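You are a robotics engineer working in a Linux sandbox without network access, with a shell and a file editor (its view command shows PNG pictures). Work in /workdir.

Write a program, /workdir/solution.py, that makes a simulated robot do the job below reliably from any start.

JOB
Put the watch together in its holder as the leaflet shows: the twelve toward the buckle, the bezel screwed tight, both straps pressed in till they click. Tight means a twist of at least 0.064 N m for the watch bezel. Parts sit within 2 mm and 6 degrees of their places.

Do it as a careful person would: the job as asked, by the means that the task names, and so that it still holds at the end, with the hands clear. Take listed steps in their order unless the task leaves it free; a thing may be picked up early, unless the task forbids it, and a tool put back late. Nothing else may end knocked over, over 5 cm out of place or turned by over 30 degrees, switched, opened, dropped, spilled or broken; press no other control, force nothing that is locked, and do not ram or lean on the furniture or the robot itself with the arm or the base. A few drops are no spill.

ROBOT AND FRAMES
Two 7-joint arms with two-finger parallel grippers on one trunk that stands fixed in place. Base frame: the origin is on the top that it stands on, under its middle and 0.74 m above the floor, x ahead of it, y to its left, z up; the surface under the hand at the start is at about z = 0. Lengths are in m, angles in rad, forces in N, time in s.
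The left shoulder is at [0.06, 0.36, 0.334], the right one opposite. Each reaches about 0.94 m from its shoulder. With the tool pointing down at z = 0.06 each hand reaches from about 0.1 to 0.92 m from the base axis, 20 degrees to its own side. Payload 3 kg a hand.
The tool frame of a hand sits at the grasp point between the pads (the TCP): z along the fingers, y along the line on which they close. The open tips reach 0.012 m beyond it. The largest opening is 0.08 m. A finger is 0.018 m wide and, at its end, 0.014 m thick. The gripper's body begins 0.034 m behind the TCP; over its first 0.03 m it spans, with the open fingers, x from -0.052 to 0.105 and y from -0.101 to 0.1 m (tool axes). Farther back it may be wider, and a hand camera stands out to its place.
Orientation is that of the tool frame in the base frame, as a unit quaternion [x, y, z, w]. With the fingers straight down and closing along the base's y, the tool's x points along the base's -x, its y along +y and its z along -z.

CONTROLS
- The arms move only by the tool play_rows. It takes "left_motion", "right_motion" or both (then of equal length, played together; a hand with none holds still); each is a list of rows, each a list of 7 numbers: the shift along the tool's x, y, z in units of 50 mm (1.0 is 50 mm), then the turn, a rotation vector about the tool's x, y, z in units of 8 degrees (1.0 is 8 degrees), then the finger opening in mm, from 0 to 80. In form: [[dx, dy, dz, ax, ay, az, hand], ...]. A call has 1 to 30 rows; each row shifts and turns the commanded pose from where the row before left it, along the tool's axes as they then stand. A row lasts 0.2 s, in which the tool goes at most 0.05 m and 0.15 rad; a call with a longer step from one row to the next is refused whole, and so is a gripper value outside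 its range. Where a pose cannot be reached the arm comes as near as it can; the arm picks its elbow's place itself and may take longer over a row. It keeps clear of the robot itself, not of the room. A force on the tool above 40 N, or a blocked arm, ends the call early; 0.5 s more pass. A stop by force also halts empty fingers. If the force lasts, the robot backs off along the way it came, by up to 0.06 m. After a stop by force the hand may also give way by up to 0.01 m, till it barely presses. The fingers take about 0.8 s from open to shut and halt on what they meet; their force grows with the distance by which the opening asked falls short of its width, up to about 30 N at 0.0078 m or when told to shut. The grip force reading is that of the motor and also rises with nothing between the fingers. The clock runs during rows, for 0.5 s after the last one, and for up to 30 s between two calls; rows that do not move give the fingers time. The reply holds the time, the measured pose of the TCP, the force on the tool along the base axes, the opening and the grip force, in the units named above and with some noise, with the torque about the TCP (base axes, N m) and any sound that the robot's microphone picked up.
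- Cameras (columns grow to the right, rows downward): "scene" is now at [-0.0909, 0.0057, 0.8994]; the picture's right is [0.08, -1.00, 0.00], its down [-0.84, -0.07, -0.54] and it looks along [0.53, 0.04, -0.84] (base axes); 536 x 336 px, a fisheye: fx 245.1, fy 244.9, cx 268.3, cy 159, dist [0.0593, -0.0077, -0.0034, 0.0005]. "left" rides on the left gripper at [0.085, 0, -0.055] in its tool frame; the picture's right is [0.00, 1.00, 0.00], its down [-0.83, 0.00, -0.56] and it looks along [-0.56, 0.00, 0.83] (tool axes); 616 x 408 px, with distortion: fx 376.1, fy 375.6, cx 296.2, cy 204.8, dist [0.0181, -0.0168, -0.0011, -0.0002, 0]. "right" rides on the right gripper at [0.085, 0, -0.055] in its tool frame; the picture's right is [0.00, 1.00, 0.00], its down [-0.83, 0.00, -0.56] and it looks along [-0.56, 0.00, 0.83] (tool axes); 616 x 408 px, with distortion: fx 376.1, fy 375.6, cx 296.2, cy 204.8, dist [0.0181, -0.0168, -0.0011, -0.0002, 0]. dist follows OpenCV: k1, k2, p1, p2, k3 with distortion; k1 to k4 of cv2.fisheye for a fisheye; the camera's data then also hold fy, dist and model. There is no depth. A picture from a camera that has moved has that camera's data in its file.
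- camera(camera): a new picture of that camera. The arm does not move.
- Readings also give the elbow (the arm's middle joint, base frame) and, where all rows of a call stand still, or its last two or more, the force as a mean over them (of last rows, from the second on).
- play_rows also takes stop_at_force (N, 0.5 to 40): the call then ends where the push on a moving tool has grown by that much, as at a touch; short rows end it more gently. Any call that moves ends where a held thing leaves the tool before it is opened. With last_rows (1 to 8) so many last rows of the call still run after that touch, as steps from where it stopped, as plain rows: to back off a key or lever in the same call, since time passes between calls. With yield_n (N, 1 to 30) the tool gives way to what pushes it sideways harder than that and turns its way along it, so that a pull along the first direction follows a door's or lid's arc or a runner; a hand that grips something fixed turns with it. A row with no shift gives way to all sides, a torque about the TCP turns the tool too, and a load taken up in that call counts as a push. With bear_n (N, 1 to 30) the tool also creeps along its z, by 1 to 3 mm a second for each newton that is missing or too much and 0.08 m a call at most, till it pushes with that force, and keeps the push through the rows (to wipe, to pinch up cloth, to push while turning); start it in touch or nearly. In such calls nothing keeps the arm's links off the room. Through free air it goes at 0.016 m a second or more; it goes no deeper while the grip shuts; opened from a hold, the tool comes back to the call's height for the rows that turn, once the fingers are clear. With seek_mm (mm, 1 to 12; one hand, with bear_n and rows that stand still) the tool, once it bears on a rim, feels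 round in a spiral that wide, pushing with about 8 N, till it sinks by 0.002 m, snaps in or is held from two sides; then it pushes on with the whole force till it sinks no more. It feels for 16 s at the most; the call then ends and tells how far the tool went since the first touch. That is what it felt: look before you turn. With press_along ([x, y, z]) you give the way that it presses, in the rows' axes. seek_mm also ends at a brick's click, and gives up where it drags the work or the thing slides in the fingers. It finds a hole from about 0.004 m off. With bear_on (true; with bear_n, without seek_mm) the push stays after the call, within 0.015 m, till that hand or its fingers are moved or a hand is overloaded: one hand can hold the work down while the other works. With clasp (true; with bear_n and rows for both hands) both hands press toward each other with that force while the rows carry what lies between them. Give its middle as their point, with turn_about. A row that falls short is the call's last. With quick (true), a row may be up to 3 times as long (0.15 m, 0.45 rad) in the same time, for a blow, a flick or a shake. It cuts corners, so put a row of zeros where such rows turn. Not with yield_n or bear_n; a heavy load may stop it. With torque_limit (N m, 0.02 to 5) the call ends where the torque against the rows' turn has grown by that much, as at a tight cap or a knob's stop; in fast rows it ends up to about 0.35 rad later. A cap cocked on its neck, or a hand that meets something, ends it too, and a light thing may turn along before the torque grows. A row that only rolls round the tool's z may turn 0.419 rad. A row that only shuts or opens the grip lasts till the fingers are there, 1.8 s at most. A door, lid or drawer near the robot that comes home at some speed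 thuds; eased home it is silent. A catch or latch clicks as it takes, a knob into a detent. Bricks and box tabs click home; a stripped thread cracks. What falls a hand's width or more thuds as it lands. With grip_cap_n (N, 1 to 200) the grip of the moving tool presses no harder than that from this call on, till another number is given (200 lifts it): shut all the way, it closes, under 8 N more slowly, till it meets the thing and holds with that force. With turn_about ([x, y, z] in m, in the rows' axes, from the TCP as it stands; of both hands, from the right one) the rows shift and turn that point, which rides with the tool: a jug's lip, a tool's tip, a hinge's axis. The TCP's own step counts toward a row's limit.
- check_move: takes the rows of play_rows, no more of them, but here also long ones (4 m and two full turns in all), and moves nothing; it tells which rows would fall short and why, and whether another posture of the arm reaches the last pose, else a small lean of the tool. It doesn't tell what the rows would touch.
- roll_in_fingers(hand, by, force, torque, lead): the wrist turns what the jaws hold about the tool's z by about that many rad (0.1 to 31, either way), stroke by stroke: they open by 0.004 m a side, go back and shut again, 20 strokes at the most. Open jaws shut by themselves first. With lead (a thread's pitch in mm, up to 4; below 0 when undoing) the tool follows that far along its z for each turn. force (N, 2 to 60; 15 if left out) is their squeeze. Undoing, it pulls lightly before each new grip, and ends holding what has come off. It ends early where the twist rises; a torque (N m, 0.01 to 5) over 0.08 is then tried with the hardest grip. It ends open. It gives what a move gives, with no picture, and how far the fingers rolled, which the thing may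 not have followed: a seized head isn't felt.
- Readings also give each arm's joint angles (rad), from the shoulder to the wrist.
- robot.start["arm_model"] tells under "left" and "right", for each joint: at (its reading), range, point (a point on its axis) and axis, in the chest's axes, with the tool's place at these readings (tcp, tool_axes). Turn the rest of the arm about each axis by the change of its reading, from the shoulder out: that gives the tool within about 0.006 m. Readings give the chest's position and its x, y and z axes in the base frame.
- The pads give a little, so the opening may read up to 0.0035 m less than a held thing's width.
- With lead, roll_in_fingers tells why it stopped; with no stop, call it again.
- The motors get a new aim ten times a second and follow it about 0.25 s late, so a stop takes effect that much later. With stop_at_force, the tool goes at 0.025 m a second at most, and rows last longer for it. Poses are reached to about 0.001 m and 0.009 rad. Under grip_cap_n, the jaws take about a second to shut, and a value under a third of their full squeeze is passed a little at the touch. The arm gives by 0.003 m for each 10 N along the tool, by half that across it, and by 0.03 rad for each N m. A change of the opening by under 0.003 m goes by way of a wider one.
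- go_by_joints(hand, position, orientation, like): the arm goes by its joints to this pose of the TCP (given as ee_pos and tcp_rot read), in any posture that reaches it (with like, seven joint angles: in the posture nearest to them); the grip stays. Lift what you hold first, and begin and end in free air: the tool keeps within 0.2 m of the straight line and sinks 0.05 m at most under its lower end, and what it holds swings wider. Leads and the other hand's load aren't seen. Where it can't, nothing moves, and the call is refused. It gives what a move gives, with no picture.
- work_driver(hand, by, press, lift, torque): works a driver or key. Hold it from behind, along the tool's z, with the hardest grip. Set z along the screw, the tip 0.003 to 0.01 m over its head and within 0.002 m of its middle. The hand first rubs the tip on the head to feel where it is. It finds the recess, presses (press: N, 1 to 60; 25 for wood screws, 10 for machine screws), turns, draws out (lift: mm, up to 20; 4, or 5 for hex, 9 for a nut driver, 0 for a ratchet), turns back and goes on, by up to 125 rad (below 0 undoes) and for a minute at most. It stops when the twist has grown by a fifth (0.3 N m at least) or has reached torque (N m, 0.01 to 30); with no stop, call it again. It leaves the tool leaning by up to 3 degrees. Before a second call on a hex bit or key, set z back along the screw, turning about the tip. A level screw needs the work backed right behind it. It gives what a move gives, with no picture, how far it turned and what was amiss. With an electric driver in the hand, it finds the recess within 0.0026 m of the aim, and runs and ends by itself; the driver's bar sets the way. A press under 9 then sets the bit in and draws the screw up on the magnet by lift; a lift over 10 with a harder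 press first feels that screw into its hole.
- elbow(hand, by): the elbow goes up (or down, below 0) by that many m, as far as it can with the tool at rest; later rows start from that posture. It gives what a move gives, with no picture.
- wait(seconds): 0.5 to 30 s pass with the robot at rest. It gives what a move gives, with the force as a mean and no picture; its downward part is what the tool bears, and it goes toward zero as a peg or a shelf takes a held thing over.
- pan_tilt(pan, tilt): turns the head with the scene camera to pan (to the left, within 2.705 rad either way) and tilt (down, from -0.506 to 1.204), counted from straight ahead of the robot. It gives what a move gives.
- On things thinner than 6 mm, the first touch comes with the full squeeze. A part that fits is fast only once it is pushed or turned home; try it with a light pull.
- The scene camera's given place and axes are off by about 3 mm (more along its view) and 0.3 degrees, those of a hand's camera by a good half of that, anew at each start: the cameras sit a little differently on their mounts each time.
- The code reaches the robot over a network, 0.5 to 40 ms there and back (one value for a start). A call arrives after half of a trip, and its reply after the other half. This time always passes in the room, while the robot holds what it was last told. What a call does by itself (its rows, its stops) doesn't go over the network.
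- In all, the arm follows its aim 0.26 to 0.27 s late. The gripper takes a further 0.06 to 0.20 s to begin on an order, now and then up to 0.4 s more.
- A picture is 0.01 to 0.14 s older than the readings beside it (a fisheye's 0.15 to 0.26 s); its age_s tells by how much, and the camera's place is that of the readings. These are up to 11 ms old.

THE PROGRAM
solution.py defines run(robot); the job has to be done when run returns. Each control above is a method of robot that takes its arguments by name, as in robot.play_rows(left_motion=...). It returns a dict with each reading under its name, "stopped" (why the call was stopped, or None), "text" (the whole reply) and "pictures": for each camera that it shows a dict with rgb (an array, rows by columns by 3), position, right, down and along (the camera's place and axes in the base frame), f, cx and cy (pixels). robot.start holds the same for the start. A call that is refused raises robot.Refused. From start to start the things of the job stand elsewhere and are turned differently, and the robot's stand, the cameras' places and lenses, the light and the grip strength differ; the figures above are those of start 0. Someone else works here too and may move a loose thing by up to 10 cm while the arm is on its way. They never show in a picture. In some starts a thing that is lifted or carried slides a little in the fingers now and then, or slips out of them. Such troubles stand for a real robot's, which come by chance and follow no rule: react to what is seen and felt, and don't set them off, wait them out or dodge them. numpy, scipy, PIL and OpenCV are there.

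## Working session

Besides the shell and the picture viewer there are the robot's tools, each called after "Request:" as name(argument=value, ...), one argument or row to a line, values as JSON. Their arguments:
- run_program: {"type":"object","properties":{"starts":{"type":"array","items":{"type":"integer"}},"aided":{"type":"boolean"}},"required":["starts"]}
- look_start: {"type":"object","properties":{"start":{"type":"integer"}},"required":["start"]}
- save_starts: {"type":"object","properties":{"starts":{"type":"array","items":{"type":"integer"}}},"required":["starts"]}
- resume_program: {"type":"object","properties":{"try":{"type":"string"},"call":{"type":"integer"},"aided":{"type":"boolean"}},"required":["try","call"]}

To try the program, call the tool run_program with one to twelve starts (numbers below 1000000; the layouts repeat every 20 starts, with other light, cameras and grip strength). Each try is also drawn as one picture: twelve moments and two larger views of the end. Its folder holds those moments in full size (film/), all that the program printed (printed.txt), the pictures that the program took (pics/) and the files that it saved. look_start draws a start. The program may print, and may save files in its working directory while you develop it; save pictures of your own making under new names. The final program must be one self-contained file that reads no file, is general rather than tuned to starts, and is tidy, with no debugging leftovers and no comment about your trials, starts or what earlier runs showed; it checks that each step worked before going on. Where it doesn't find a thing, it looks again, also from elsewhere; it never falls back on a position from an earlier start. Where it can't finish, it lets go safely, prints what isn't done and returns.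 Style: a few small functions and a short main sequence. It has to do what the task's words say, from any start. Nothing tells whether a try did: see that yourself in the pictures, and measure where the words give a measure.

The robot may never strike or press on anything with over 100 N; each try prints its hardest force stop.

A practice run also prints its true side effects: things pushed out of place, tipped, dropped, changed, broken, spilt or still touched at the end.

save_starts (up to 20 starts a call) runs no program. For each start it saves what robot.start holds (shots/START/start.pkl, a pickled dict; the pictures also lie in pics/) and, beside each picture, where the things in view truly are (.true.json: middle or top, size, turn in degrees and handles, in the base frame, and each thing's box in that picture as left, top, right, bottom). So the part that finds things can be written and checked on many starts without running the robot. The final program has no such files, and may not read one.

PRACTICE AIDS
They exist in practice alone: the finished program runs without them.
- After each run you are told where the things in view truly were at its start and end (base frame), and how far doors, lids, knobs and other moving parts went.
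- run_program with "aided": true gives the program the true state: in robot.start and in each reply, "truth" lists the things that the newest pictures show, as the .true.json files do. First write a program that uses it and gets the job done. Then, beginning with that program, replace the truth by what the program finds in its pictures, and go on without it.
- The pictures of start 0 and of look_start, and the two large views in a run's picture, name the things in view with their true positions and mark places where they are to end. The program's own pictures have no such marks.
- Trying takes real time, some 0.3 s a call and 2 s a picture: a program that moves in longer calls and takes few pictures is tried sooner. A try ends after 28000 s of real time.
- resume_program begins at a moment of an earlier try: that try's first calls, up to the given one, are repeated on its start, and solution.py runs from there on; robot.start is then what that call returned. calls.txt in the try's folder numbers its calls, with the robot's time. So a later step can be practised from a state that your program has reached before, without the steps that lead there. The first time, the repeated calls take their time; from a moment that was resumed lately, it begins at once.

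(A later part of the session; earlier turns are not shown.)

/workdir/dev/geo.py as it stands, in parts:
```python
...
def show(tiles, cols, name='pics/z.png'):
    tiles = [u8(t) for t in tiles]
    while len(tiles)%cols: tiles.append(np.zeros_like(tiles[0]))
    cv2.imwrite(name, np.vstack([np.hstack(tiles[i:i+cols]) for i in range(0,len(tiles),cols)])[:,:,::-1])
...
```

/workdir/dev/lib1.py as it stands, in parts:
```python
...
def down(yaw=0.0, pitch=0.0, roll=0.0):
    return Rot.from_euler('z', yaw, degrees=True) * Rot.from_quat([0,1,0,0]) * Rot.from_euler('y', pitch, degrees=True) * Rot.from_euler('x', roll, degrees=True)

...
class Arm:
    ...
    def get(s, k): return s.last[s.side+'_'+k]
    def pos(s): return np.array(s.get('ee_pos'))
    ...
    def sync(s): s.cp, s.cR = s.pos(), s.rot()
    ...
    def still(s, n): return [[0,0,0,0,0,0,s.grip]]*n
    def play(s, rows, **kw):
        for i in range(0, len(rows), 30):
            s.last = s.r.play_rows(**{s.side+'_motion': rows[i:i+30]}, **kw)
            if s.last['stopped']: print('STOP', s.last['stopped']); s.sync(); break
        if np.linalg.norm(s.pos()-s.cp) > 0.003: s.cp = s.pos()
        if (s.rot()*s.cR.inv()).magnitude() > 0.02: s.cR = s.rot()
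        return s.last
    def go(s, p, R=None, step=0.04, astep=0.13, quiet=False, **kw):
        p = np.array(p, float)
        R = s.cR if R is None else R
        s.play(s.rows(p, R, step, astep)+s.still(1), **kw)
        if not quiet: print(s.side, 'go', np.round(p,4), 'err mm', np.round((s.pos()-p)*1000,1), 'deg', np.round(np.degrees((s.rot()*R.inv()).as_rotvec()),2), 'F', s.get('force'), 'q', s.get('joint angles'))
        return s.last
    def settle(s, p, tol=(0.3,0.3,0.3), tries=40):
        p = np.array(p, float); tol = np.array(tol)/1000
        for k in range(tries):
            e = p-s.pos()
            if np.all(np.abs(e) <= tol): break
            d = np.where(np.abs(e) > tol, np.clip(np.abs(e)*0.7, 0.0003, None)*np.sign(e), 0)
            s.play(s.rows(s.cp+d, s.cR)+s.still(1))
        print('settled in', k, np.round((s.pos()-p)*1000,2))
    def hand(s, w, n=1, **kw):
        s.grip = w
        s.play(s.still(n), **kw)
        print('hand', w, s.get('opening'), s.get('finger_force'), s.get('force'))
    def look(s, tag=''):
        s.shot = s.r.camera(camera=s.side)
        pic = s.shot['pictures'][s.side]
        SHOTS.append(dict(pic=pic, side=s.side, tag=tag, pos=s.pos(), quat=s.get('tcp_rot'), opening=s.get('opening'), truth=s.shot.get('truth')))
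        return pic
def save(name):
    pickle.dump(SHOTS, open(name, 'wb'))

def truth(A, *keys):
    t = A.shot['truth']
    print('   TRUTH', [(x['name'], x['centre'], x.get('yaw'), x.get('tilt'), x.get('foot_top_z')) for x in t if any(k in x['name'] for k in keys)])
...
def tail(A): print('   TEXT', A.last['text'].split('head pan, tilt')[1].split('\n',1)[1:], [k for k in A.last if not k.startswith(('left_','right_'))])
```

Request:
resume_program(
  try="runs/010_start8",
  call=207,
  aided=true,
)

```text
start 8: the program ran to its end; ended at 323 s after 2 calls; force stops 0; side effects: none; picture: runs/011_start8/film.png
truly, at the start (base frame, m): watch movement middle [0.303, 0.2, 0.026], turned -115.0 degrees; watch bezel middle [0.243, -0.068, 0.027], turned -90.0 degrees; buckle strap middle [0.367, -0.013, 0.024], turned -90.0 degrees; long watch strap middle [0.367, 0.211, 0.023], turned -90.0 degrees; watch leaflet middle [0.552, 0.184, 0.133], turned -89.0 degrees
truly, at the end (base frame, m): watch movement middle [0.238, 0.1, 0.034], turned -91.0 degrees; dial rim middle [0.238, 0.099, 0.038], turned -91.0 degrees; watch glass middle [0.238, 0.1, 0.04], turned -89.0 degrees; watch bezel middle [0.238, 0.1, 0.04], turned -87.0 degrees; long watch strap middle [0.367, 0.211, 0.023], turned -90.0 degrees; open watch case middle [0.236, 0.1, 0.035], turned -89.0 degrees; watch board middle [0.288, 0.1, 0.018], turned -90.0 degrees; watch leaflet middle [0.552, 0.184, 0.133], turned -89.0 degrees
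   TEXT ['fingers rolled: 0.489\nstrokes: 2\nstopped: the twist at the wrist rose to the torque asked for'] ['stopped', 'text', 't', 'chest position', 'chest axes', 'head pan, tilt', 'fingers rolled', 'strokes', 'truth', 'pictures']
[0.2383 0.0993 0.0498] [-0.2, -0.7, -0.6] [0.04, -0.01, 0.02] 0.0715 [0.901, 0.421, 0.255, 2.4, -0.276, 0.335, -0.04] the twist at the wrist rose to the torque asked for
t: 323.3
left_ee_pos: [0.4502, 0.4996, 0.3802]
left_tcp_rot: [0.0, 1.0, 0.0, 0.0]
left_force: [0.6, -0.7, 0.7]
left_mean force: [0.06, 0.24, 0.03]
left_ft_torque: [0.0, -0.01, -0.02]
left_opening: 0.0799
left_finger_force: 0.1
left_joint angles: [-0.323, -0.442, -0.019, 2.396, -0.009, 1.185, -0.337]
left_elbow: [0.0007, 0.3438, 0.6533]
right_ee_pos: [0.2383, 0.0993, 0.0498]
right_tcp_rot: [-0.657, 0.754, 0.007, 0.002]
right_force: [-0.2, -0.7, -0.6]
right_mean force: [-0.04, 0.07, -0.06]
right_ft_torque: [0.04, -0.01, 0.02]
right_opening: 0.0715
right_finger_force: 0.0
right_joint angles: [0.901, 0.421, 0.255, 2.4, -0.276, 0.335, -0.04]
right_elbow: [0.1685, -0.1875, 0.5903]
chest position: [-0.0002, -0.0, 0.3342]
chest axes: [[1.0, 0.0, 0.0], [0.0, 1.0, 0.0], [0.0, 0.0, 1.0]]
head pan, tilt: [0.661, 0.892]
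fingers rolled: 0.489
strokes: 2
stopped: the twist at the wrist rose to the torque asked for
   TRUTH [('watch movement', [0.238, 0.1, 0.034], -91.0, 0, [0.032, 0.037]), ('watch glass', [0.238, 0.1, 0.04], -89.0, 0, [0.039, 0.042]), ('watch bezel', [0.238, 0.1, 0.04], -87.0, 0, [0.036, 0.044]), ('open watch case', [0.236, 0.1, 0.035], -89.0, 0, [0.029, 0.041])]
```

```bash
cd /workdir; tail -4 runs/011_start8/calls.txt; cat dev/lib1.py > solution.py; cat >> solution.py <<'EOF'

def run(robot):
    A = Arm(robot, 'right')
    A.grip = 70
    for tq in (0.1, 0.12, 0.15, 0.2, 0.3, 0.5, 0.8):
        A.last = robot.roll_in_fingers(hand='right', by=1.0, lead=1.0, torque=tq); A.sync(); print(tq); tail(A); print(A.pos(), A.get('force'), A.get('ft_torque'), A.get('opening'), A.get('joint angles'), A.last['stopped'])
        A.look('bezel rolled'); truth(A, 'bezel', 'case', 'movement', 'glass')
EOF
```

```text
206 297.3 s roll_in_fingers
207 297.3 s camera
208 323.3 s roll_in_fingers
209 323.4 s camera
```

Request:
resume_program(
  try="runs/011_start8",
  call=209,
  aided=true,
)

```text
start 8: the program ran to its end; ended at 432 s after 14 calls; force stops 0; side effects: none; picture: runs/012_start8/film.png
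truly, at the start (base frame, m): watch movement middle [0.303, 0.2, 0.026], turned -115.0 degrees; watch bezel middle [0.243, -0.068, 0.027], turned -90.0 degrees; buckle strap middle [0.367, -0.013, 0.024], turned -90.0 degrees; long watch strap middle [0.367, 0.211, 0.023], turned -90.0 degrees; watch leaflet middle [0.552, 0.184, 0.133], turned -89.0 degrees
truly, at the end (base frame, m): watch movement middle [0.26, 0.087, 0.034], turned -90.0 degrees; dial rim middle [0.26, 0.087, 0.038], turned -88.0 degrees; watch glass middle [0.26, 0.087, 0.04], turned -86.0 degrees; watch bezel middle [0.26, 0.087, 0.04], turned -90.0 degrees; long watch strap middle [0.385, 0.201, 0.023], turned -89.0 degrees; open watch case middle [0.258, 0.087, 0.035], turned -89.0 degrees; watch board middle [0.31, 0.088, 0.018], turned -89.0 degrees; watch leaflet middle [0.552, 0.184, 0.133], turned -89.0 degrees
'text', 't', 'chest position', 'chest axes', 'head pan, tilt', 'fingers rolled', 'strokes', 'truth', 'pictures']
[0.2357 0.0982 0.0483] [-0.1, -0.2, -0.3] [0.03, 0.02, -0.01] 0.0703 [1.1, 0.407, 0.087, 2.412, -0.101, 0.314, 0.714] the twist at the wrist rose to the torque asked for
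   TRUTH [('watch movement', [0.238, 0.1, 0.034], -92.0, 0, [0.032, 0.037]), ('watch glass', [0.239, 0.1, 0.04], -91.0, 0, [0.039, 0.042]), ('watch bezel', [0.238, 0.1, 0.04], -90.0, 0, [0.036, 0.044]), ('open watch case', [0.236, 0.1, 0.035], -90.0, 0, [0.029, 0.041])]
0.3
   TEXT ['fingers rolled: 0.401\nstrokes: 2\nstopped: the twist at the wrist rose to the torque asked for'] ['stopped', 'text', 't', 'chest position', 'chest axes', 'head pan, tilt', 'fingers rolled', 'strokes', 'truth', 'pictures']
[0.2315 0.0984 0.0483] [0.8, -0.3, -0.5] [0.01, 0.01, 0.04] 0.0706 [1.213, 0.401, 0.0, 2.417, 0.002, 0.311, 1.119] the twist at the wrist rose to the torque asked for
   TRUTH [('watch movement', [0.238, 0.1, 0.034], -91.0, 0, [0.032, 0.037]), ('watch glass', [0.238, 0.1, 0.04], -89.0, 0, [0.039, 0.042]), ('watch bezel', [0.238, 0.1, 0.04], -90.0, 0, [0.036, 0.044]), ('open watch case', [0.236, 0.1, 0.035], -90.0, 0, [0.029, 0.041])]
0.5
   TEXT ['fingers rolled: 0.785\nstrokes: 2\nstopped: the grip shut on nothing'] ['stopped', 'text', 't', 'chest position', 'chest axes', 'head pan, tilt', 'fingers rolled', 'strokes', 'truth', 'pictures']
[0.2302 0.1004 0.0495] [0.2, 0.0, -0.6] [0.03, 0.0, -0.01] 0.0 [1.29, 0.401, -0.059, 2.416, 0.108, 0.312, 1.471] the grip shut on nothing
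   TRUTH [('watch movement', [0.26, 0.087, 0.034], -90.0, 0, [0.032, 0.037]), ('watch glass', [0.26, 0.087, 0.04], -86.0, 0, [0.039, 0.042]), ('watch bezel', [0.26, 0.087, 0.04], -90.0, 0, [0.036, 0.044]), ('open watch case', [0.258, 0.087, 0.035], -89.0, 0, [0.029, 0.041])]
0.8
   TEXT ['fingers rolled: 0.0\nstrokes: 0\nstopped: the jaws are shut, and hold nothing'] ['stopped', 'text', 't', 'chest position', 'chest axes', 'head pan, tilt', 'fingers rolled', 'strokes', 'truth', 'pictures']
[0.2302 0.1004 0.0495] [-0.6, -0.2, -0.6] [-0.06, 0.04, 0.02] 0.0 [1.29, 0.401, -0.059, 2.416, 0.108, 0.312, 1.471] the jaws are shut, and hold nothing
   TRUTH [('watch movement', [0.26, 0.087, 0.034], -90.0, 0, [0.032, 0.037]), ('watch glass', [0.26, 0.087, 0.04], -86.0, 0, [0.039, 0.042]), ('watch bezel', [0.26, 0.087, 0.04], -90.0, 0, [0.036, 0.044]), ('open watch case', [0.258, 0.087, 0.035], -89.0, 0, [0.029, 0.041])]
```

```bash
cd /workdir; cut -c1-330 runs/012_start8/printed.txt
```

```text
0.1
   TEXT ['fingers rolled: 0.035\nstrokes: 2\nstopped: the twist at the wrist rose to the torque asked for'] ['stopped', 'text', 't', 'chest position', 'chest axes', 'head pan, tilt', 'fingers rolled', 'strokes', 'truth', 'pictures']
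[0.2383 0.0994 0.0494] [-0.2, -0.7, -0.6] [0.04, -0.01, 0.02] 0.0699 [0.93, 0.419, 0.229, 2.403, -0.251, 0.328, 0.08] the twist at the wrist rose to the torque asked for
   TRUTH [('watch movement', [0.238, 0.1, 0.034], -91.0, 0, [0.032, 0.037]), ('watch glass', [0.238, 0.1, 0.04], -89.0, 0, [0.039, 0.042]), ('watch bezel', [0.238, 0.1, 0.04], -90.0, 0, [0.036, 0.044]), ('open watch case', [0.236, 0.1, 0.035], -89.0, 0, [0.029, 0.041])]
0.12
   TEXT ['fingers rolled: 0.035\nstrokes: 2\nstopped: the twist at the wrist rose to the torque asked for'] ['stopped', 'text', 't', 'chest position', 'chest axes', 'head pan, tilt', 'fingers rolled', 'strokes', 'truth', 'pictures']
[0.238  0.0994 0.0491] [0.2, 0.1, 0.5] [-0.01, 0.03, -0.01] 0.0707 [0.96, 0.415, 0.202, 2.405, -0.223, 0.323, 0.204] the twist at the wrist rose to the torque asked for
   TRUTH [('watch movement', [0.238, 0.101, 0.034], -91.0, 0, [0.032, 0.037]), ('watch glass', [0.238, 0.1, 0.04], -89.0, 0, [0.039, 0.042]), ('watch bezel', [0.238, 0.1, 0.04], -87.0, 0, [0.036, 0.044]), ('open watch case', [0.236, 0.1, 0.035], -89.0, 0, [0.029, 0.041])]
0.15
   TEXT ['fingers rolled: 0.192\nstrokes: 2\nstopped: the twist at the wrist rose to the torque asked for'] ['stopped', 'text', 't', 'chest position', 'chest axes', 'head pan, tilt', 'fingers rolled', 'strokes', 'truth', 'pictures']
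[0.2375 0.0984 0.0482] [-0.1, -0.3, -1.0] [0.01, 0.01, 0.0] 0.0706 [1.023, 0.412, 0.148, 2.41, -0.176, 0.316, 0.429] the twist at the wrist rose to the torque asked for
   TRUTH [('watch movement', [0.238, 0.1, 0.034], -91.0, 0, [0.032, 0.037]), ('watch glass', [0.238, 0.1, 0.04], -90.0, 0, [0.039, 0.042]), ('watch bezel', [0.238, 0.1, 0.04], -90.0, 0, [0.036, 0.044]), ('open watch case', [0.236, 0.1, 0.035], -89.0, 0, [0.029, 0.041])]
0.2
   TEXT ['fingers rolled: 0.14\nstrokes: 2\nstopped: the twist at the wrist rose to the torque asked for'] ['stopped', 'text', 't', 'chest position', 'chest axes', 'head pan, tilt', 'fingers rolled', 'strokes', 'truth', 'pictures']
[0.2357 0.0982 0.0483] [-0.1, -0.2, -0.3] [0.03, 0.02, -0.01] 0.0703 [1.1, 0.407, 0.087, 2.412, -0.101, 0.314, 0.714] the twist at the wrist rose to the torque asked for
   TRUTH [('watch movement', [0.238, 0.1, 0.034], -92.0, 0, [0.032, 0.037]), ('watch glass', [0.239, 0.1, 0.04], -91.0, 0, [0.039, 0.042]), ('watch bezel', [0.238, 0.1, 0.04], -90.0, 0, [0.036, 0.044]), ('open watch case', [0.236, 0.1, 0.035], -90.0, 0, [0.029, 0.041])]
0.3
   TEXT ['fingers rolled: 0.401\nstrokes: 2\nstopped: the twist at the wrist rose to the torque asked for'] ['stopped', 'text', 't', 'chest position', 'chest axes', 'head pan, tilt', 'fingers rolled', 'strokes', 'truth', 'pictures']
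[0.2315 0.0984 0.0483] [0.8, -0.3, -0.5] [0.01, 0.01, 0.04] 0.0706 [1.213, 0.401, 0.0, 2.417, 0.002, 0.311, 1.119] the twist at the wrist rose to the torque asked for
   TRUTH [('watch movement', [0.238, 0.1, 0.034], -91.0, 0, [0.032, 0.037]), ('watch glass', [0.238, 0.1, 0.04], -89.0, 0, [0.039, 0.042]), ('watch bezel', [0.238, 0.1, 0.04], -90.0, 0, [0.036, 0.044]), ('open watch case', [0.236, 0.1, 0.035], -90.0, 0, [0.029, 0.041])]
0.5
   TEXT ['fingers rolled: 0.785\nstrokes: 2\nstopped: the grip shut on nothing'] ['stopped', 'text', 't', 'chest position', 'chest axes', 'head pan, tilt', 'fingers rolled', 'strokes', 'truth', 'pictures']
[0.2302 0.1004 0.0495] [0.2, 0.0, -0.6] [0.03, 0.0, -0.01] 0.0 [1.29, 0.401, -0.059, 2.416, 0.108, 0.312, 1.471] the grip shut on nothing
   TRUTH [('watch movement', [0.26, 0.087, 0.034], -90.0, 0, [0.032, 0.037]), ('watch glass', [0.26, 0.087, 0.04], -86.0, 0, [0.039, 0.042]), ('watch bezel', [0.26, 0.087, 0.04], -90.0, 0, [0.036, 0.044]), ('open watch case', [0.258, 0.087, 0.035], -89.0, 0, [0.029, 0.041])]
0.8
   TEXT ['fingers rolled: 0.0\nstrokes: 0\nstopped: the jaws are shut, and hold nothing'] ['stopped', 'text', 't', 'chest position', 'chest axes', 'head pan, tilt', 'fingers rolled', 'strokes', 'truth', 'pictures']
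[0.2302 0.1004 0.0495] [-0.6, -0.2, -0.6] [-0.06, 0.04, 0.02] 0.0 [1.29, 0.401, -0.059, 2.416, 0.108, 0.312, 1.471] the jaws are shut, and hold nothing
   TRUTH [('watch movement', [0.26, 0.087, 0.034], -90.0, 0, [0.032, 0.037]), ('watch glass', [0.26, 0.087, 0.04], -86.0, 0, [0.039, 0.042]), ('watch bezel', [0.26, 0.087, 0.04], -90.0, 0, [0.036, 0.044]), ('open watch case', [0.258, 0.087, 0.035], -89.0, 0, [0.029, 0.041])]
```

View /workdir/runs/012_start8/film.png

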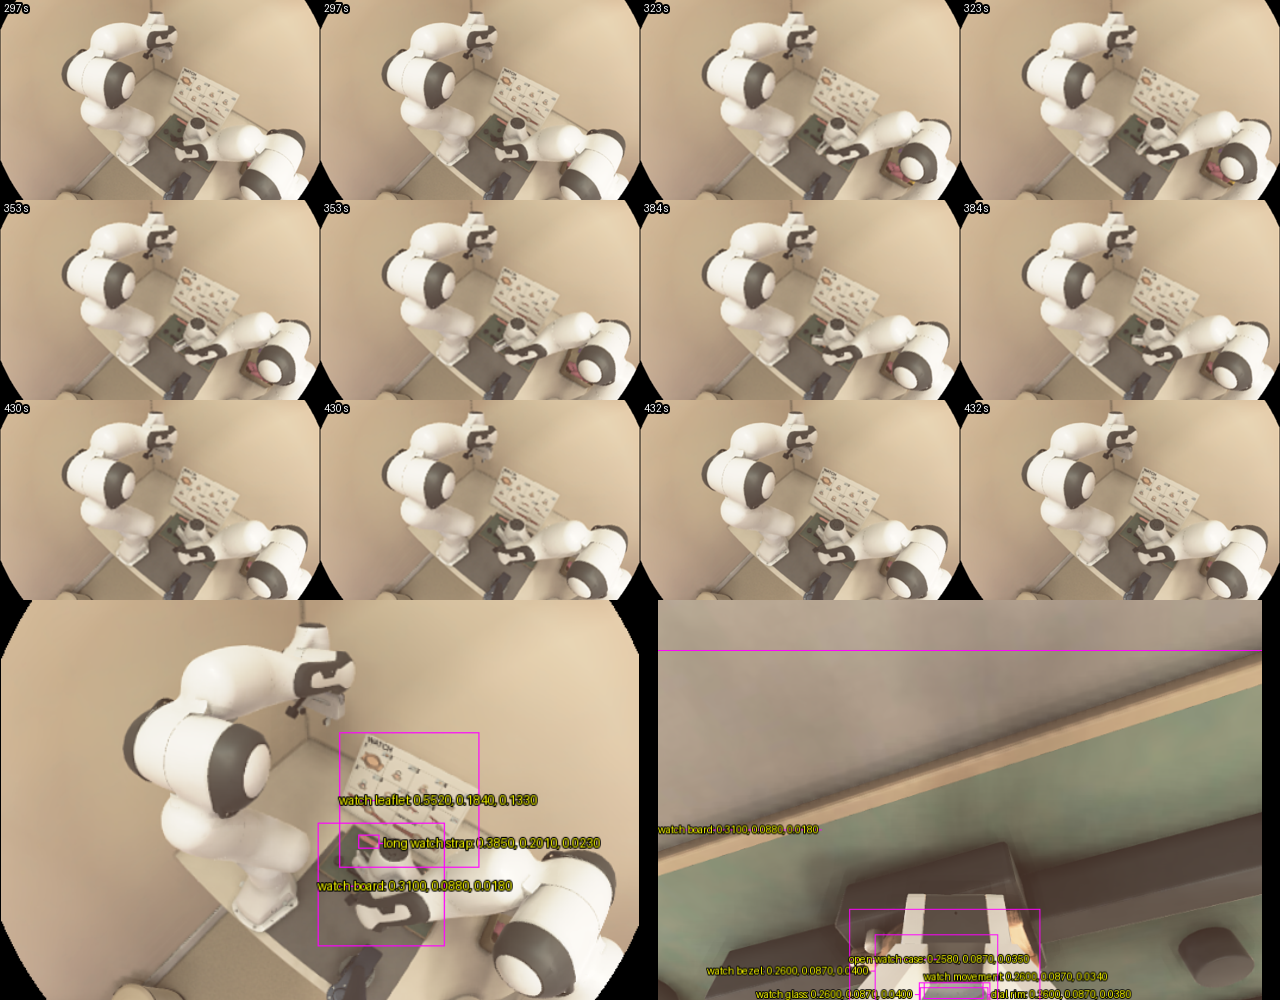

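```bash
cd /workdir; cat > dev/t2.py <<'EOF'
import sys; sys.path.insert(0,'dev')
from geo import *
S = pickle.load(open('runs/010_start8/asm.pkl','rb'))
print([s['tag'] for s in S])
T = [s['pic']['rgb'] for s in S[-5:]]
show(T+[S[0]['pic']['rgb']], 2)
EOF
python dev/t2.py
```

```text
['spacer above', 'spacer done', 'watch movement above', 'watch movement done', 'rim above', 'rim done', 'glass above', 'glass done', 'bezel above', 'bezel low', 'bezel on', 'bezel rolled', 'bezel rolled', 'bezel rolled', 'bezel rolled', 'bezel done', 'strap', 'strap', 'strap', 'strap']
```

View /workdir/pics/z.png

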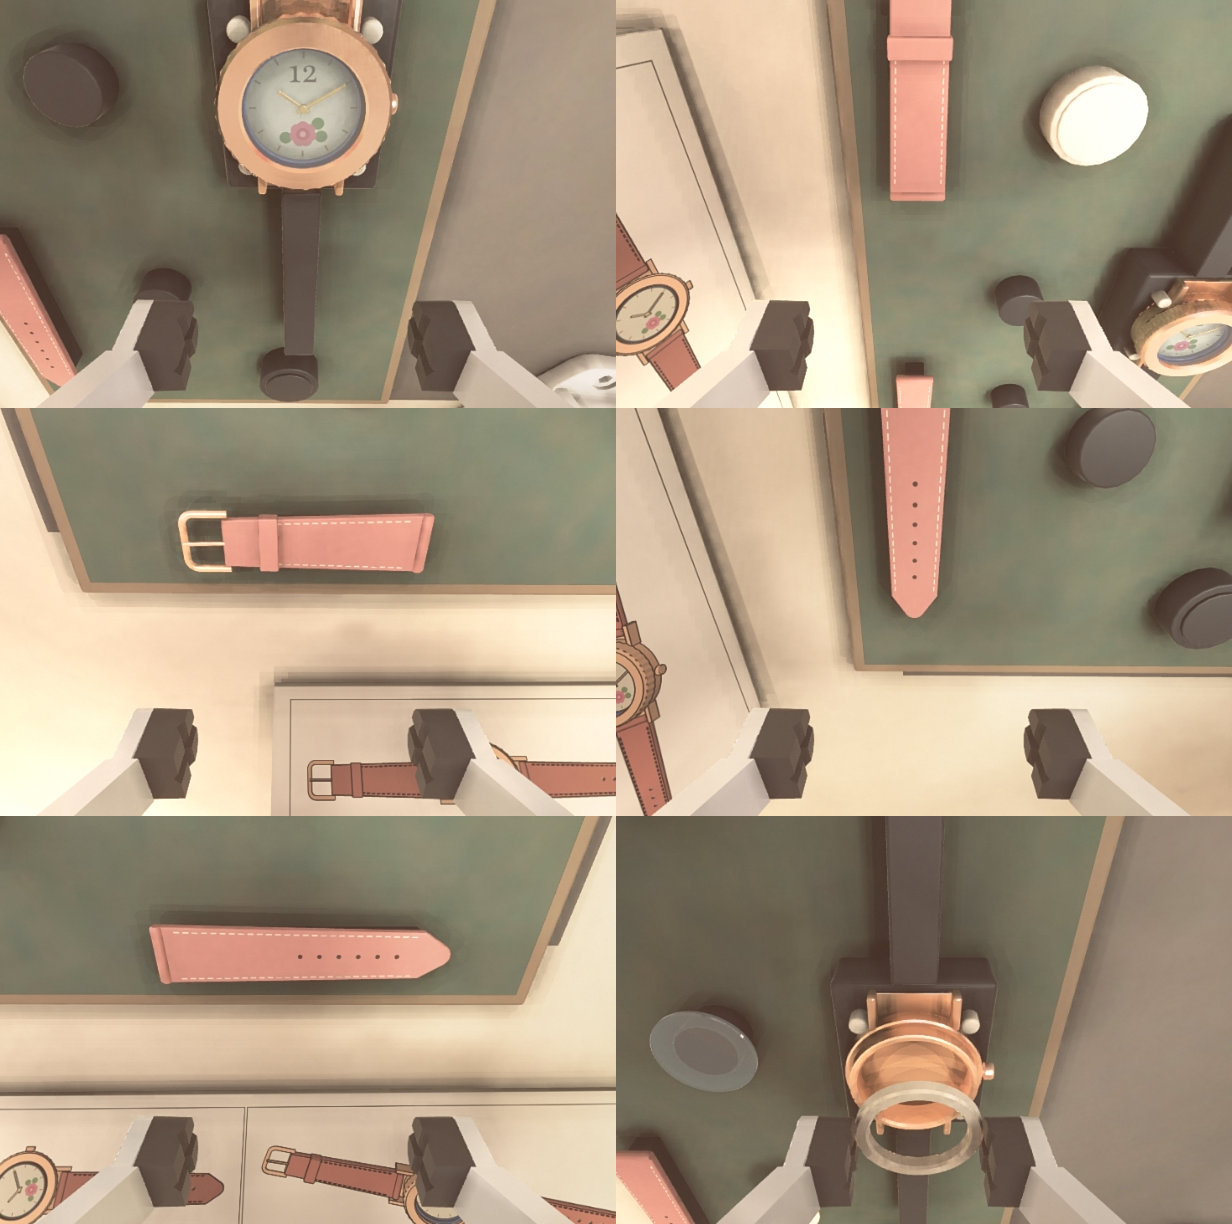

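```bash
cd /workdir; cat dev/lib1.py > solution.py; cat >> solution.py <<'EOF'

def st(A, tag):
    print(tag, A.pos(), 'F', A.get('force'), A.last.get(A.side+'_mean force'), 'T', A.get('ft_torque'), 'open', A.get('opening'), A.get('finger_force'), A.last['stopped'], [ (k, A.last[k]) for k in A.last if 'sound' in k or 'heard' in k]); tail(A)
def run(robot):
    A = Arm(robot, 'right')
    A.grip = 70
    B = np.array([0.2875, 0.1, 0]); C = B+[-0.0495,0,0]
    A.go(A.pos()+[0,0,0.04], step=0.01)
    A.grip = 40
    P = B+[0.0795,-0.113+0.045-0.022,0]
    A.go(P+[0,0,0.09], down(90))
    A.go(P+[0,0,0.05], step=0.02); A.look('strap near'); truth(A, 'buckle')
    A.go(P+[0,0,0.0335], step=0.005); A.settle(P+[0,0,0.032], (0.4,0.4,0.3))
    A.hand(0, 1, grip_cap_n=20); A.play(A.still(3)); st(A, 'grip'); A.look('strap gripped'); truth(A, 'buckle')
    A.go(P+[0,0,0.07], step=0.01); A.look('strap lifted'); truth(A, 'buckle')
    T = C+[0,-0.0252-0.022,0]
    A.go(T+[0,0,0.07], step=0.02); A.go(T+[0,0,0.058], step=0.005); A.settle(T+[0,0,0.058], (0.3,0.3,1)); A.look('strap above'); truth(A, 'buckle', 'case')
    print('CALLMARK', A.last['t'])
    A.go(T+[0,0,0.038], step=0.001, stop_at_force=3); st(A, 'touch'); A.look('strap touch'); truth(A, 'buckle', 'case')
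    for f in (3, 6, 10, 15):
        A.play(A.still(8), bear_n=f); st(A, f'bear {f}'); A.look(f'strap bear'); truth(A, 'buckle', 'case')
    save('strap.pkl')
EOF
```

```text
(no output)
```

Request:
resume_program(
  try="runs/011_start8",
  call=209,
  aided=true,
)

```text
start 8: the program ran to its end; ended at 396 s after 71 calls; force stops 0; side effects: wa buckle strap is still touched; picture: runs/013_start8/film.png
truly, at the start (base frame, m): watch movement middle [0.303, 0.2, 0.026], turned -115.0 degrees; watch bezel middle [0.243, -0.068, 0.027], turned -90.0 degrees; buckle strap middle [0.367, -0.013, 0.024], turned -90.0 degrees; long watch strap middle [0.367, 0.211, 0.023], turned -90.0 degrees; watch leaflet middle [0.552, 0.184, 0.133], turned -89.0 degrees
truly, at the end (base frame, m): watch movement middle [0.238, 0.101, 0.034], turned -91.0 degrees; watch bezel middle [0.238, 0.101, 0.04], turned -87.0 degrees; buckle strap middle [0.239, 0.031, 0.033], turned -90.0 degrees; long watch strap middle [0.367, 0.211, 0.023], turned -90.0 degrees; open watch case middle [0.236, 0.101, 0.035], turned -89.0 degrees; watch board middle [0.288, 0.1, 0.018], turned -90.0 degrees; watch leaflet middle [0.552, 0.184, 0.133], turned -89.0 degrees; pink polishing cloth middle [0.341, -0.384, 0.04]
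, 2.524, -0.354, 0.269, -0.147]
touch [0.2384 0.0531 0.042 ] F [1.1, 0.0, 0.6] None T [-0.04, 0.01, 0.01] open 0.0199 19.5 stopped in row 18 (right hand): the force on the tool changed by as much as was asked; the commanded pose now lies on the row's line, as far along as the tool got [('heard', 'snap')]
   TEXT ["heard: snap\nstopped in row 18 (right hand): the force on the tool changed by as much as was asked; the commanded pose now lies on the row's line, as far along as the tool got"] ['stopped', 'text', 't', "right joints allow a turn about the tool's z of", 'chest position', 'chest axes', 'head pan, tilt', 'heard', 'stopped in row 18 (right hand)', 'truth', 'pictures']
   TRUTH [('buckle strap', [0.238, 0.03, 0.034], -90.0, 0, [0.031, 0.037]), ('open watch case', [0.236, 0.1, 0.035], -89.0, 0, [0.029, 0.041])]
bear 3 [0.2388 0.0534 0.0418] F [-1.5, 1.4, 2.7] [-1.11, 0.17, 2.9] T [0.01, 0.02, 0.02] open 0.0199 19.2 None []
   TEXT [] ['stopped', 'text', 't', "right joints allow a turn about the tool's z of", 'chest position', 'chest axes', 'head pan, tilt', 'truth', 'pictures']
   TRUTH [('buckle strap', [0.239, 0.03, 0.033], -90.0, 0, [0.03, 0.037]), ('open watch case', [0.236, 0.1, 0.035], -89.0, 0, [0.029, 0.041])]
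bear 6 [0.2387 0.0535 0.0418] F [-1.1, -2.5, 5.7] [-0.98, -1.46, 5.89] T [0.03, 0.0, 0.04] open 0.0199 19.2 None []
   TEXT [] ['stopped', 'text', 't', "right joints allow a turn about the tool's z of", 'chest position', 'chest axes', 'head pan, tilt', 'truth', 'pictures']
   TRUTH [('buckle strap', [0.239, 0.03, 0.033], -90.0, 0, [0.03, 0.037]), ('open watch case', [0.236, 0.1, 0.035], -89.0, 0, [0.029, 0.041])]
bear 10 [0.2386 0.0535 0.0416] F [-3.3, -1.3, 9.0] [-2.2, -1.97, 9.3] T [0.0, 0.03, 0.02] open 0.0199 19.1 None []
   TEXT [] ['stopped', 'text', 't', "right joints allow a turn about the tool's z of", 'chest position', 'chest axes', 'head pan, tilt', 'truth', 'pictures']
   TRUTH [('buckle strap', [0.239, 0.03, 0.033], -90.0, 0, [0.03, 0.037]), ('open watch case', [0.236, 0.1, 0.035], -89.0, 0, [0.029, 0.041])]
bear 15 [0.2387 0.0537 0.0415] F [-4.4, -2.3, 13.9] [-3.92, -2.78, 14.38] T [0.13, 0.03, 0.03] open 0.0199 18.8 None []
   TEXT [] ['stopped', 'text', 't', "right joints allow a turn about the tool's z of", 'chest position', 'chest axes', 'head pan, tilt', 'truth', 'pictures']
   TRUTH [('buckle strap', [0.239, 0.031, 0.033], -90.0, 0, [0.03, 0.036]), ('open watch case', [0.236, 0.101, 0.035], -89.0, 0, [0.029, 0.041])]
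```

```bash
cd /workdir; head -24 runs/013_start8/printed.txt | cut -c1-260; grep -n camera runs/013_start8/calls.txt | tail -10; cat > dev/t2.py <<'EOF'
import sys; sys.path.insert(0,'dev')
from geo import *
S = pickle.load(open(sys.argv[1],'rb'))
print([s['tag'] for s in S])
idx = [int(i) for i in sys.argv[2:]] or range(len(S))
show([S[i]['pic']['rgb'] for i in idx], 2)
EOF
python dev/t2.py runs/013_start8/strap.pkl 0 1 2 3 4 8
```

```text
right go [0.2383 0.0993 0.0898] err mm [-0.5  0.  -0.5] deg [ 0.16 -0.01 -0.  ] F [-0.2, -0.7, -0.6] q [0.852, 0.312, 0.318, 2.426, -0.208, 0.414, -0.089]
right go [0.367 0.01  0.09 ] err mm [-0.6 -0.8 -1.7] deg [ 0.08 -0.08  0.  ] F [-0.6, 0.1, 0.4] q [0.565, 0.288, 0.283, 2.461, -0.201, 0.41, -0.548]
right go [0.367 0.01  0.05 ] err mm [-1.2  0.4 -0.4] deg [0. 0. 0.] F [0.1, -0.5, 0.7] q [0.609, 0.398, 0.227, 2.435, -0.276, 0.328, -0.49]
   TRUTH [('buckle strap', [0.367, -0.013, 0.024], -90.0, 0, [0.021, 0.027])]
right go [0.367  0.01   0.0335] err mm [-0.7 -0.1 -0.2] deg [-0.   -0.16  0.  ] F [0.2, -0.1, -0.3] q [0.628, 0.443, 0.201, 2.423, -0.302, 0.295, -0.471]
settled in 8 [-0.1  0.1 -0.2]
hand 0 0.0199 19.3 [-0.7, 0.3, 0.1]
grip [0.3669 0.0101 0.0317] F [-0.2, 0.3, 0.4] [-0.13, 0.0, 0.39] T [0.04, -0.06, 0.01] open 0.0199 19.6 None []
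   TEXT [] ['stopped', 'text', 't', "right joints allow a turn about the tool's z of", 'chest position', 'chest axes', 'head pan, tilt', 'truth', 'pictures']
   TRUTH [('buckle strap', [0.367, -0.013, 0.024], -90.0, 0, [0.021, 0.027])]
right go [0.367 0.01  0.07 ] err mm [ 0.2 -0.1 -0.7] deg [0. 0. 0.] F [-0.1, 0.1, -0.2] q [0.578, 0.342, 0.262, 2.447, -0.244, 0.372, -0.517]
   TRUTH [('buckle strap', [0.367, -0.013, 0.061], -90.0, 0, [0.058, 0.064])]
right go [0.238  0.0528 0.07  ] err mm [-0.3 -0.5  0.6] deg [-0.   -0.16  0.  ] F [-0.6, -0.4, -0.9] q [0.798, 0.286, 0.316, 2.552, -0.278, 0.33, -0.206]
right go [0.238  0.0528 0.058 ] err mm [-0.2 -0.5  0. ] deg [-0.   -0.16  0.  ] F [0.1, -0.3, -0.3] q [0.819, 0.325, 0.288, 2.541, -0.312, 0.302, -0.18]
settled in 39 [0.1 0.2 0. ]
   TRUTH [('buckle strap', [0.238, 0.03, 0.05], -90.0, 0, [0.047, 0.053]), ('open watch case', [0.236, 0.1, 0.035], -89.0, 0, [0.029, 0.041])]
CALLMARK 383.0
STOP stopped in row 18 (right hand): the force on the tool changed by as much as was asked; the commanded pose now lies on the row's line, as far along as the tool got
right go [0.238  0.0528 0.038 ] err mm [0.4 0.3 4. ] deg [-0.08 -0.08  0.  ] F [1.1, 0.0, 0.6] q [0.848, 0.375, 0.25, 2.524, -0.354, 0.269, -0.147]
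touch [0.2384 0.0531 0.042 ] F [1.1, 0.0, 0.6] None T [-0.04, 0.01, 0.01] open 0.0199 19.5 stopped in row 18 (right hand): the force on the tool changed by as much as was asked; the commanded pose now lies on the row's line, as far along as the tool got [('hea
   TEXT ["heard: snap\nstopped in row 18 (right hand): the force on the tool changed by as much as was asked; the commanded pose now lies on the row's line, as far along as the tool got"] ['stopped', 'text', 't', "right joints allow a turn about the tool's z o
   TRUTH [('buckle strap', [0.238, 0.03, 0.034], -90.0, 0, [0.031, 0.037]), ('open watch case', [0.236, 0.1, 0.035], -89.0, 0, [0.029, 0.041])]
bear 3 [0.2388 0.0534 0.0418] F [-1.5, 1.4, 2.7] [-1.11, 0.17, 2.9] T [0.01, 0.02, 0.02] open 0.0199 19.2 None []
   TEXT [] ['stopped', 'text', 't', "right joints allow a turn about the tool's z of", 'chest position', 'chest axes', 'head pan, tilt', 'truth', 'pictures']
209:209 323.4 s camera
213:213 328.2 s camera
225:225 340.2 s camera
227:227 341.8 s camera
270:270 383.0 s camera
272:272 387.2 s camera
274:274 389.4 s camera
276:276 391.6 s camera
278:278 393.7 s camera
280:280 395.9 s camera
['strap near', 'strap gripped', 'strap lifted', 'strap above', 'strap touch', 'strap bear', 'strap bear', 'strap bear', 'strap bear']
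```

View /workdir/pics/z.png

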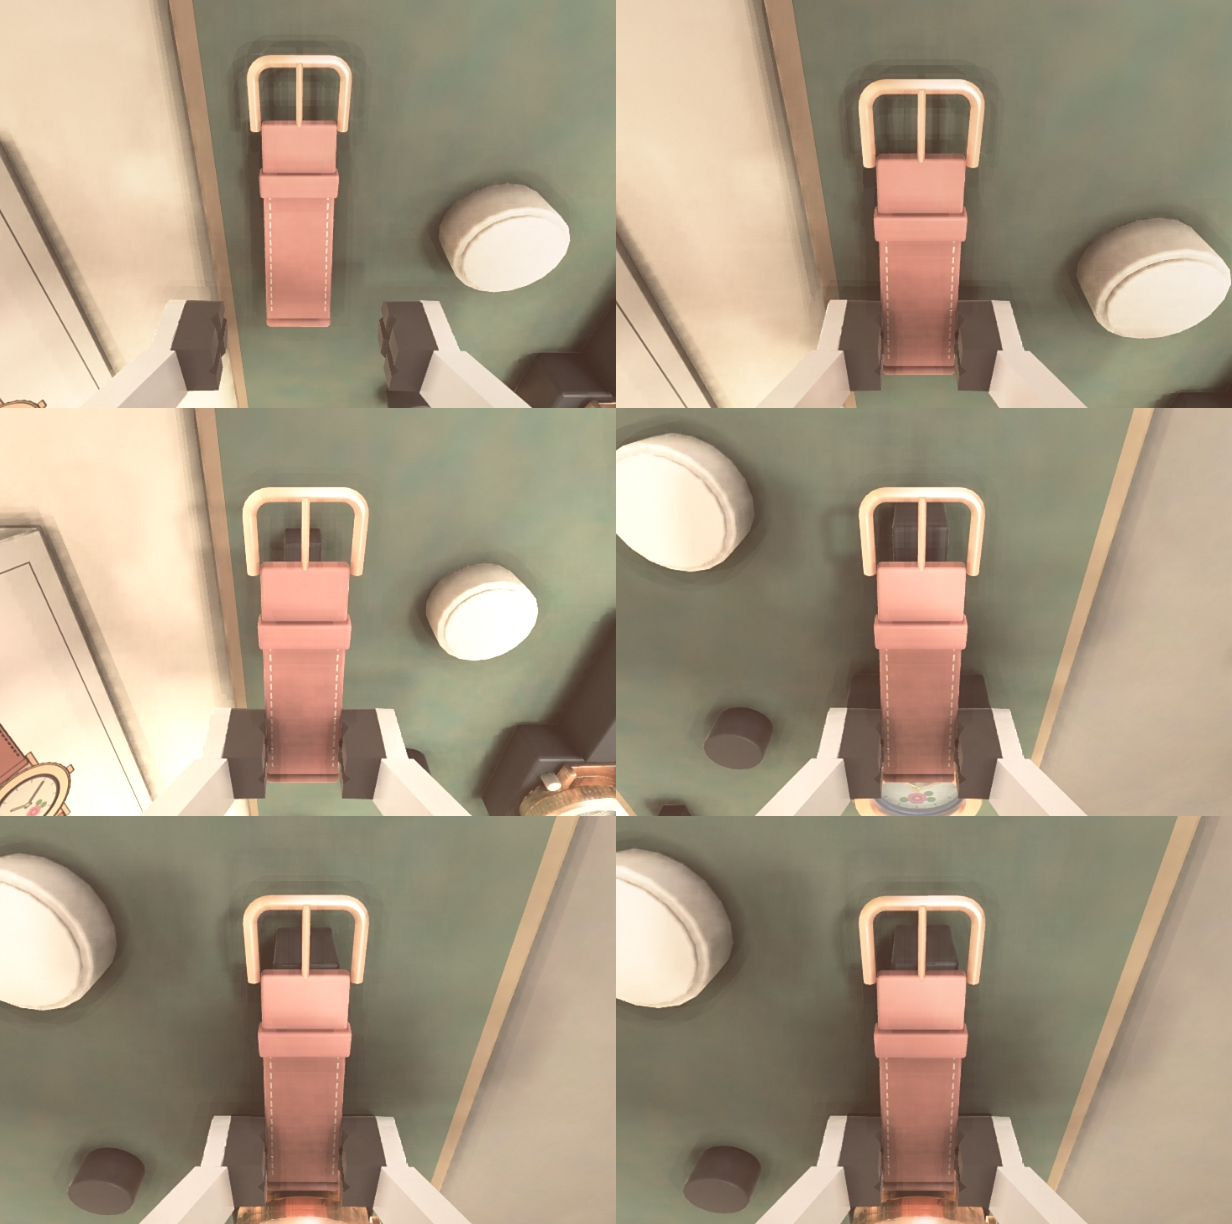

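```bash
cd /workdir; cat >> dev/lib1.py <<'EOF'
def st(A, tag):
    print(tag, A.pos(), 'F', A.get('force'), A.last.get(A.side+'_mean force'), 'T', A.get('ft_torque'), 'open', A.get('opening'), A.get('finger_force'), (A.last['stopped'] or '')[:70], 'HEARD', A.last.get('heard'))
EOF
cat dev/lib1.py > solution.py; cat >> solution.py <<'EOF'

def run(robot):
    A = Arm(robot, 'right'); A.grip = 0
    B = np.array([0.2875, 0.1, 0]); C = B+[-0.0495,0,0]
    T = C+[0,-0.0252-0.022,0]
    for dy in (-0.005, -0.004, -0.003, -0.0022, -0.0015, -0.0008, 0):
        print('--- dy', dy)
        A.go(T+[0,dy,0.05], down(90), step=0.003, quiet=True); A.settle(T+[0,dy,0.05], (0.4,0.3,1), 12)
        A.go(T+[0,dy,0.038], step=0.001, stop_at_force=6, quiet=True); st(A, 'touch'); snap = A.last.get('heard'); A.look('strap touch'); truth(A, 'buckle', 'case')
        if snap: break
    A.play(A.still(5), bear_n=4); st(A, 'bear')
    p = A.pos()
    A.go(p+[0,-0.004,0], step=0.001, stop_at_force=4, quiet=True); st(A, 'pull y'); A.look('pull'); truth(A, 'buckle', 'case')
    A.go(p, step=0.001, quiet=True); st(A, 'back')
    A.hand(40); A.go(A.pos()+[0,0,0.03], step=0.005); A.go(C+[0,0.03,0.08]); A.look('done'); truth(A, 'buckle', 'case')
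    save('strap.pkl')
EOF
```

```text
(no output)
```

Request:
resume_program(
  try="runs/013_start8",
  call=270,
  aided=true,
)

```text
start 8: the program ran to its end; ended at 414 s after 26 calls; force stops 0; side effects: none; picture: runs/014_start8/film.png
truly, at the start (base frame, m): watch movement middle [0.303, 0.2, 0.026], turned -115.0 degrees; watch bezel middle [0.243, -0.068, 0.027], turned -90.0 degrees; buckle strap middle [0.367, -0.013, 0.024], turned -90.0 degrees; long watch strap middle [0.367, 0.211, 0.023], turned -90.0 degrees; watch leaflet middle [0.552, 0.184, 0.133], turned -89.0 degrees
truly, at the end (base frame, m): watch movement middle [0.238, 0.1, 0.034], turned -92.0 degrees; dial rim middle [0.238, 0.099, 0.038], turned -92.0 degrees; watch glass middle [0.238, 0.099, 0.04], turned -90.0 degrees; watch bezel middle [0.238, 0.099, 0.04], turned -88.0 degrees; buckle strap middle [0.238, 0.029, 0.034], turned -90.0 degrees; long watch strap middle [0.367, 0.211, 0.023], turned -90.0 degrees; open watch case middle [0.236, 0.099, 0.035], turned -90.0 degrees; watch board middle [0.288, 0.1, 0.018], turned -90.0 degrees; watch leaflet middle [0.552, 0.184, 0.133], turned -89.0 degrees
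03] open 0.0199 19.4 stopped in row 12 (right hand): the force on the tool changed by as mu HEARD None
   TRUTH [('buckle strap', [0.238, 0.025, 0.034], -90.0, 1, [0.03, 0.037]), ('open watch case', [0.236, 0.1, 0.035], -90.0, 0, [0.029, 0.041])]
--- dy -0.003
settled in 4 [ 0.1  0.1 -0.4]
STOP stopped in row 12 (right hand): the force on the tool changed by as much as was asked; the commanded pose now lies on the row's line, as far along as the tool got
touch [0.2384 0.0496 0.0415] F [0.1, -0.2, 0.8] None T [0.03, -0.02, -0.03] open 0.0199 19.4 stopped in row 12 (right hand): the force on the tool changed by as mu HEARD None
   TRUTH [('buckle strap', [0.238, 0.026, 0.034], -90.0, 0, [0.03, 0.037]), ('open watch case', [0.236, 0.1, 0.035], -90.0, 0, [0.029, 0.041])]
--- dy -0.0022
settled in 0 [-0.3 -0.1  0.6]
STOP stopped in row 14 (right hand): the force on the tool changed by as much as was asked; the commanded pose now lies on the row's line, as far along as the tool got
touch [0.2378 0.0524 0.0417] F [0.8, 0.6, 0.0] None T [-0.01, 0.01, -0.06] open 0.0199 19.5 stopped in row 14 (right hand): the force on the tool changed by as mu HEARD snap
   TRUTH [('buckle strap', [0.238, 0.029, 0.034], -90.0, 0, [0.03, 0.037]), ('open watch case', [0.236, 0.099, 0.035], -90.0, 0, [0.029, 0.041])]
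bear [0.2378 0.0525 0.0417] F [-0.3, 0.2, 3.3] [0.16, -0.36, 4.05] T [0.01, 0.02, -0.02] open 0.0199 18.9  HEARD None
STOP stopped in row 2 (right hand): the force on the tool changed by as much as was asked; the commanded pose now lies on the row's line, as far along as the tool got
pull y [0.2379 0.0524 0.0417] F [0.0, -1.0, 2.4] None T [0.03, -0.03, -0.03] open 0.0199 19.4 stopped in row 2 (right hand): the force on the tool changed by as muc HEARD None
   TRUTH [('buckle strap', [0.238, 0.029, 0.033], -90.0, 0, [0.03, 0.037]), ('open watch case', [0.236, 0.099, 0.035], -90.0, 0, [0.029, 0.041])]
back [0.2379 0.0524 0.0417] F [-0.3, -1.3, 3.1] None T [0.02, 0.01, -0.02] open 0.0199 19.4  HEARD None
hand 40 0.0404 0.2 [0.1, -0.1, 0.7]
right go [0.2377 0.0523 0.0704] err mm [-0.9 -0.1 -2. ] deg [0. 0. 0.] F [0.4, -0.3, -0.5] q [0.792, 0.291, 0.319, 2.555, -0.293, 0.314, -0.192]
right go [0.238 0.13  0.08 ] err mm [-0.7  0.  -2.8] deg [-0.16 -0.    0.16] F [-0.6, 0.9, 0.8] q [0.862, 0.407, 0.328, 2.314, -0.295, 0.452, -0.138]
   TRUTH [('buckle strap', [0.238, 0.029, 0.034], -90.0, 0, [0.031, 0.037]), ('open watch case', [0.236, 0.099, 0.035], -90.0, 0, [0.029, 0.041])]
```

```bash
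cd /workdir; cut -c1-250 runs/014_start8/printed.txt
```

```text
--- dy -0.005
settled in 1 [-0.1 -0.2  0.3]
STOP stopped in row 11 (right hand): the force on the tool changed by as much as was asked; the commanded pose now lies on the row's line, as far along as the tool got
touch [0.2379 0.0478 0.0416] F [0.1, 0.4, 0.1] None T [0.01, -0.02, -0.01] open 0.0199 19.8 stopped in row 11 (right hand): the force on the tool changed by as mu HEARD None
   TRUTH [('buckle strap', [0.238, 0.025, 0.033], -90.0, 0, [0.03, 0.036]), ('open watch case', [0.236, 0.1, 0.035], -89.0, 0, [0.029, 0.041])]
--- dy -0.004
settled in 1 [-0.3 -0.2  0.4]
STOP stopped in row 12 (right hand): the force on the tool changed by as much as was asked; the commanded pose now lies on the row's line, as far along as the tool got
touch [0.2377 0.0488 0.0417] F [0.1, -0.2, 0.1] None T [0.0, 0.01, -0.03] open 0.0199 19.4 stopped in row 12 (right hand): the force on the tool changed by as mu HEARD None
   TRUTH [('buckle strap', [0.238, 0.025, 0.034], -90.0, 1, [0.03, 0.037]), ('open watch case', [0.236, 0.1, 0.035], -90.0, 0, [0.029, 0.041])]
--- dy -0.003
settled in 4 [ 0.1  0.1 -0.4]
STOP stopped in row 12 (right hand): the force on the tool changed by as much as was asked; the commanded pose now lies on the row's line, as far along as the tool got
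touch [0.2384 0.0496 0.0415] F [0.1, -0.2, 0.8] None T [0.03, -0.02, -0.03] open 0.0199 19.4 stopped in row 12 (right hand): the force on the tool changed by as mu HEARD None
   TRUTH [('buckle strap', [0.238, 0.026, 0.034], -90.0, 0, [0.03, 0.037]), ('open watch case', [0.236, 0.1, 0.035], -90.0, 0, [0.029, 0.041])]
--- dy -0.0022
settled in 0 [-0.3 -0.1  0.6]
STOP stopped in row 14 (right hand): the force on the tool changed by as much as was asked; the commanded pose now lies on the row's line, as far along as the tool got
touch [0.2378 0.0524 0.0417] F [0.8, 0.6, 0.0] None T [-0.01, 0.01, -0.06] open 0.0199 19.5 stopped in row 14 (right hand): the force on the tool changed by as mu HEARD snap
   TRUTH [('buckle strap', [0.238, 0.029, 0.034], -90.0, 0, [0.03, 0.037]), ('open watch case', [0.236, 0.099, 0.035], -90.0, 0, [0.029, 0.041])]
bear [0.2378 0.0525 0.0417] F [-0.3, 0.2, 3.3] [0.16, -0.36, 4.05] T [0.01, 0.02, -0.02] open 0.0199 18.9  HEARD None
STOP stopped in row 2 (right hand): the force on the tool changed by as much as was asked; the commanded pose now lies on the row's line, as far along as the tool got
pull y [0.2379 0.0524 0.0417] F [0.0, -1.0, 2.4] None T [0.03, -0.03, -0.03] open 0.0199 19.4 stopped in row 2 (right hand): the force on the tool changed by as muc HEARD None
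   TRUTH [('buckle strap', [0.238, 0.029, 0.033], -90.0, 0, [0.03, 0.037]), ('open watch case', [0.236, 0.099, 0.035], -90.0, 0, [0.029, 0.041])]
back [0.2379 0.0524 0.0417] F [-0.3, -1.3, 3.1] None T [0.02, 0.01, -0.02] open 0.0199 19.4  HEARD None
hand 40 0.0404 0.2 [0.1, -0.1, 0.7]
right go [0.2377 0.0523 0.0704] err mm [-0.9 -0.1 -2. ] deg [0. 0. 0.] F [0.4, -0.3, -0.5] q [0.792, 0.291, 0.319, 2.555, -0.293, 0.314, -0.192]
right go [0.238 0.13  0.08 ] err mm [-0.7  0.  -2.8] deg [-0.16 -0.    0.16] F [-0.6, 0.9, 0.8] q [0.862, 0.407, 0.328, 2.314, -0.295, 0.452, -0.138]
   TRUTH [('buckle strap', [0.238, 0.029, 0.034], -90.0, 0, [0.031, 0.037]), ('open watch case', [0.236, 0.099, 0.035], -90.0, 0, [0.029, 0.041])]
```

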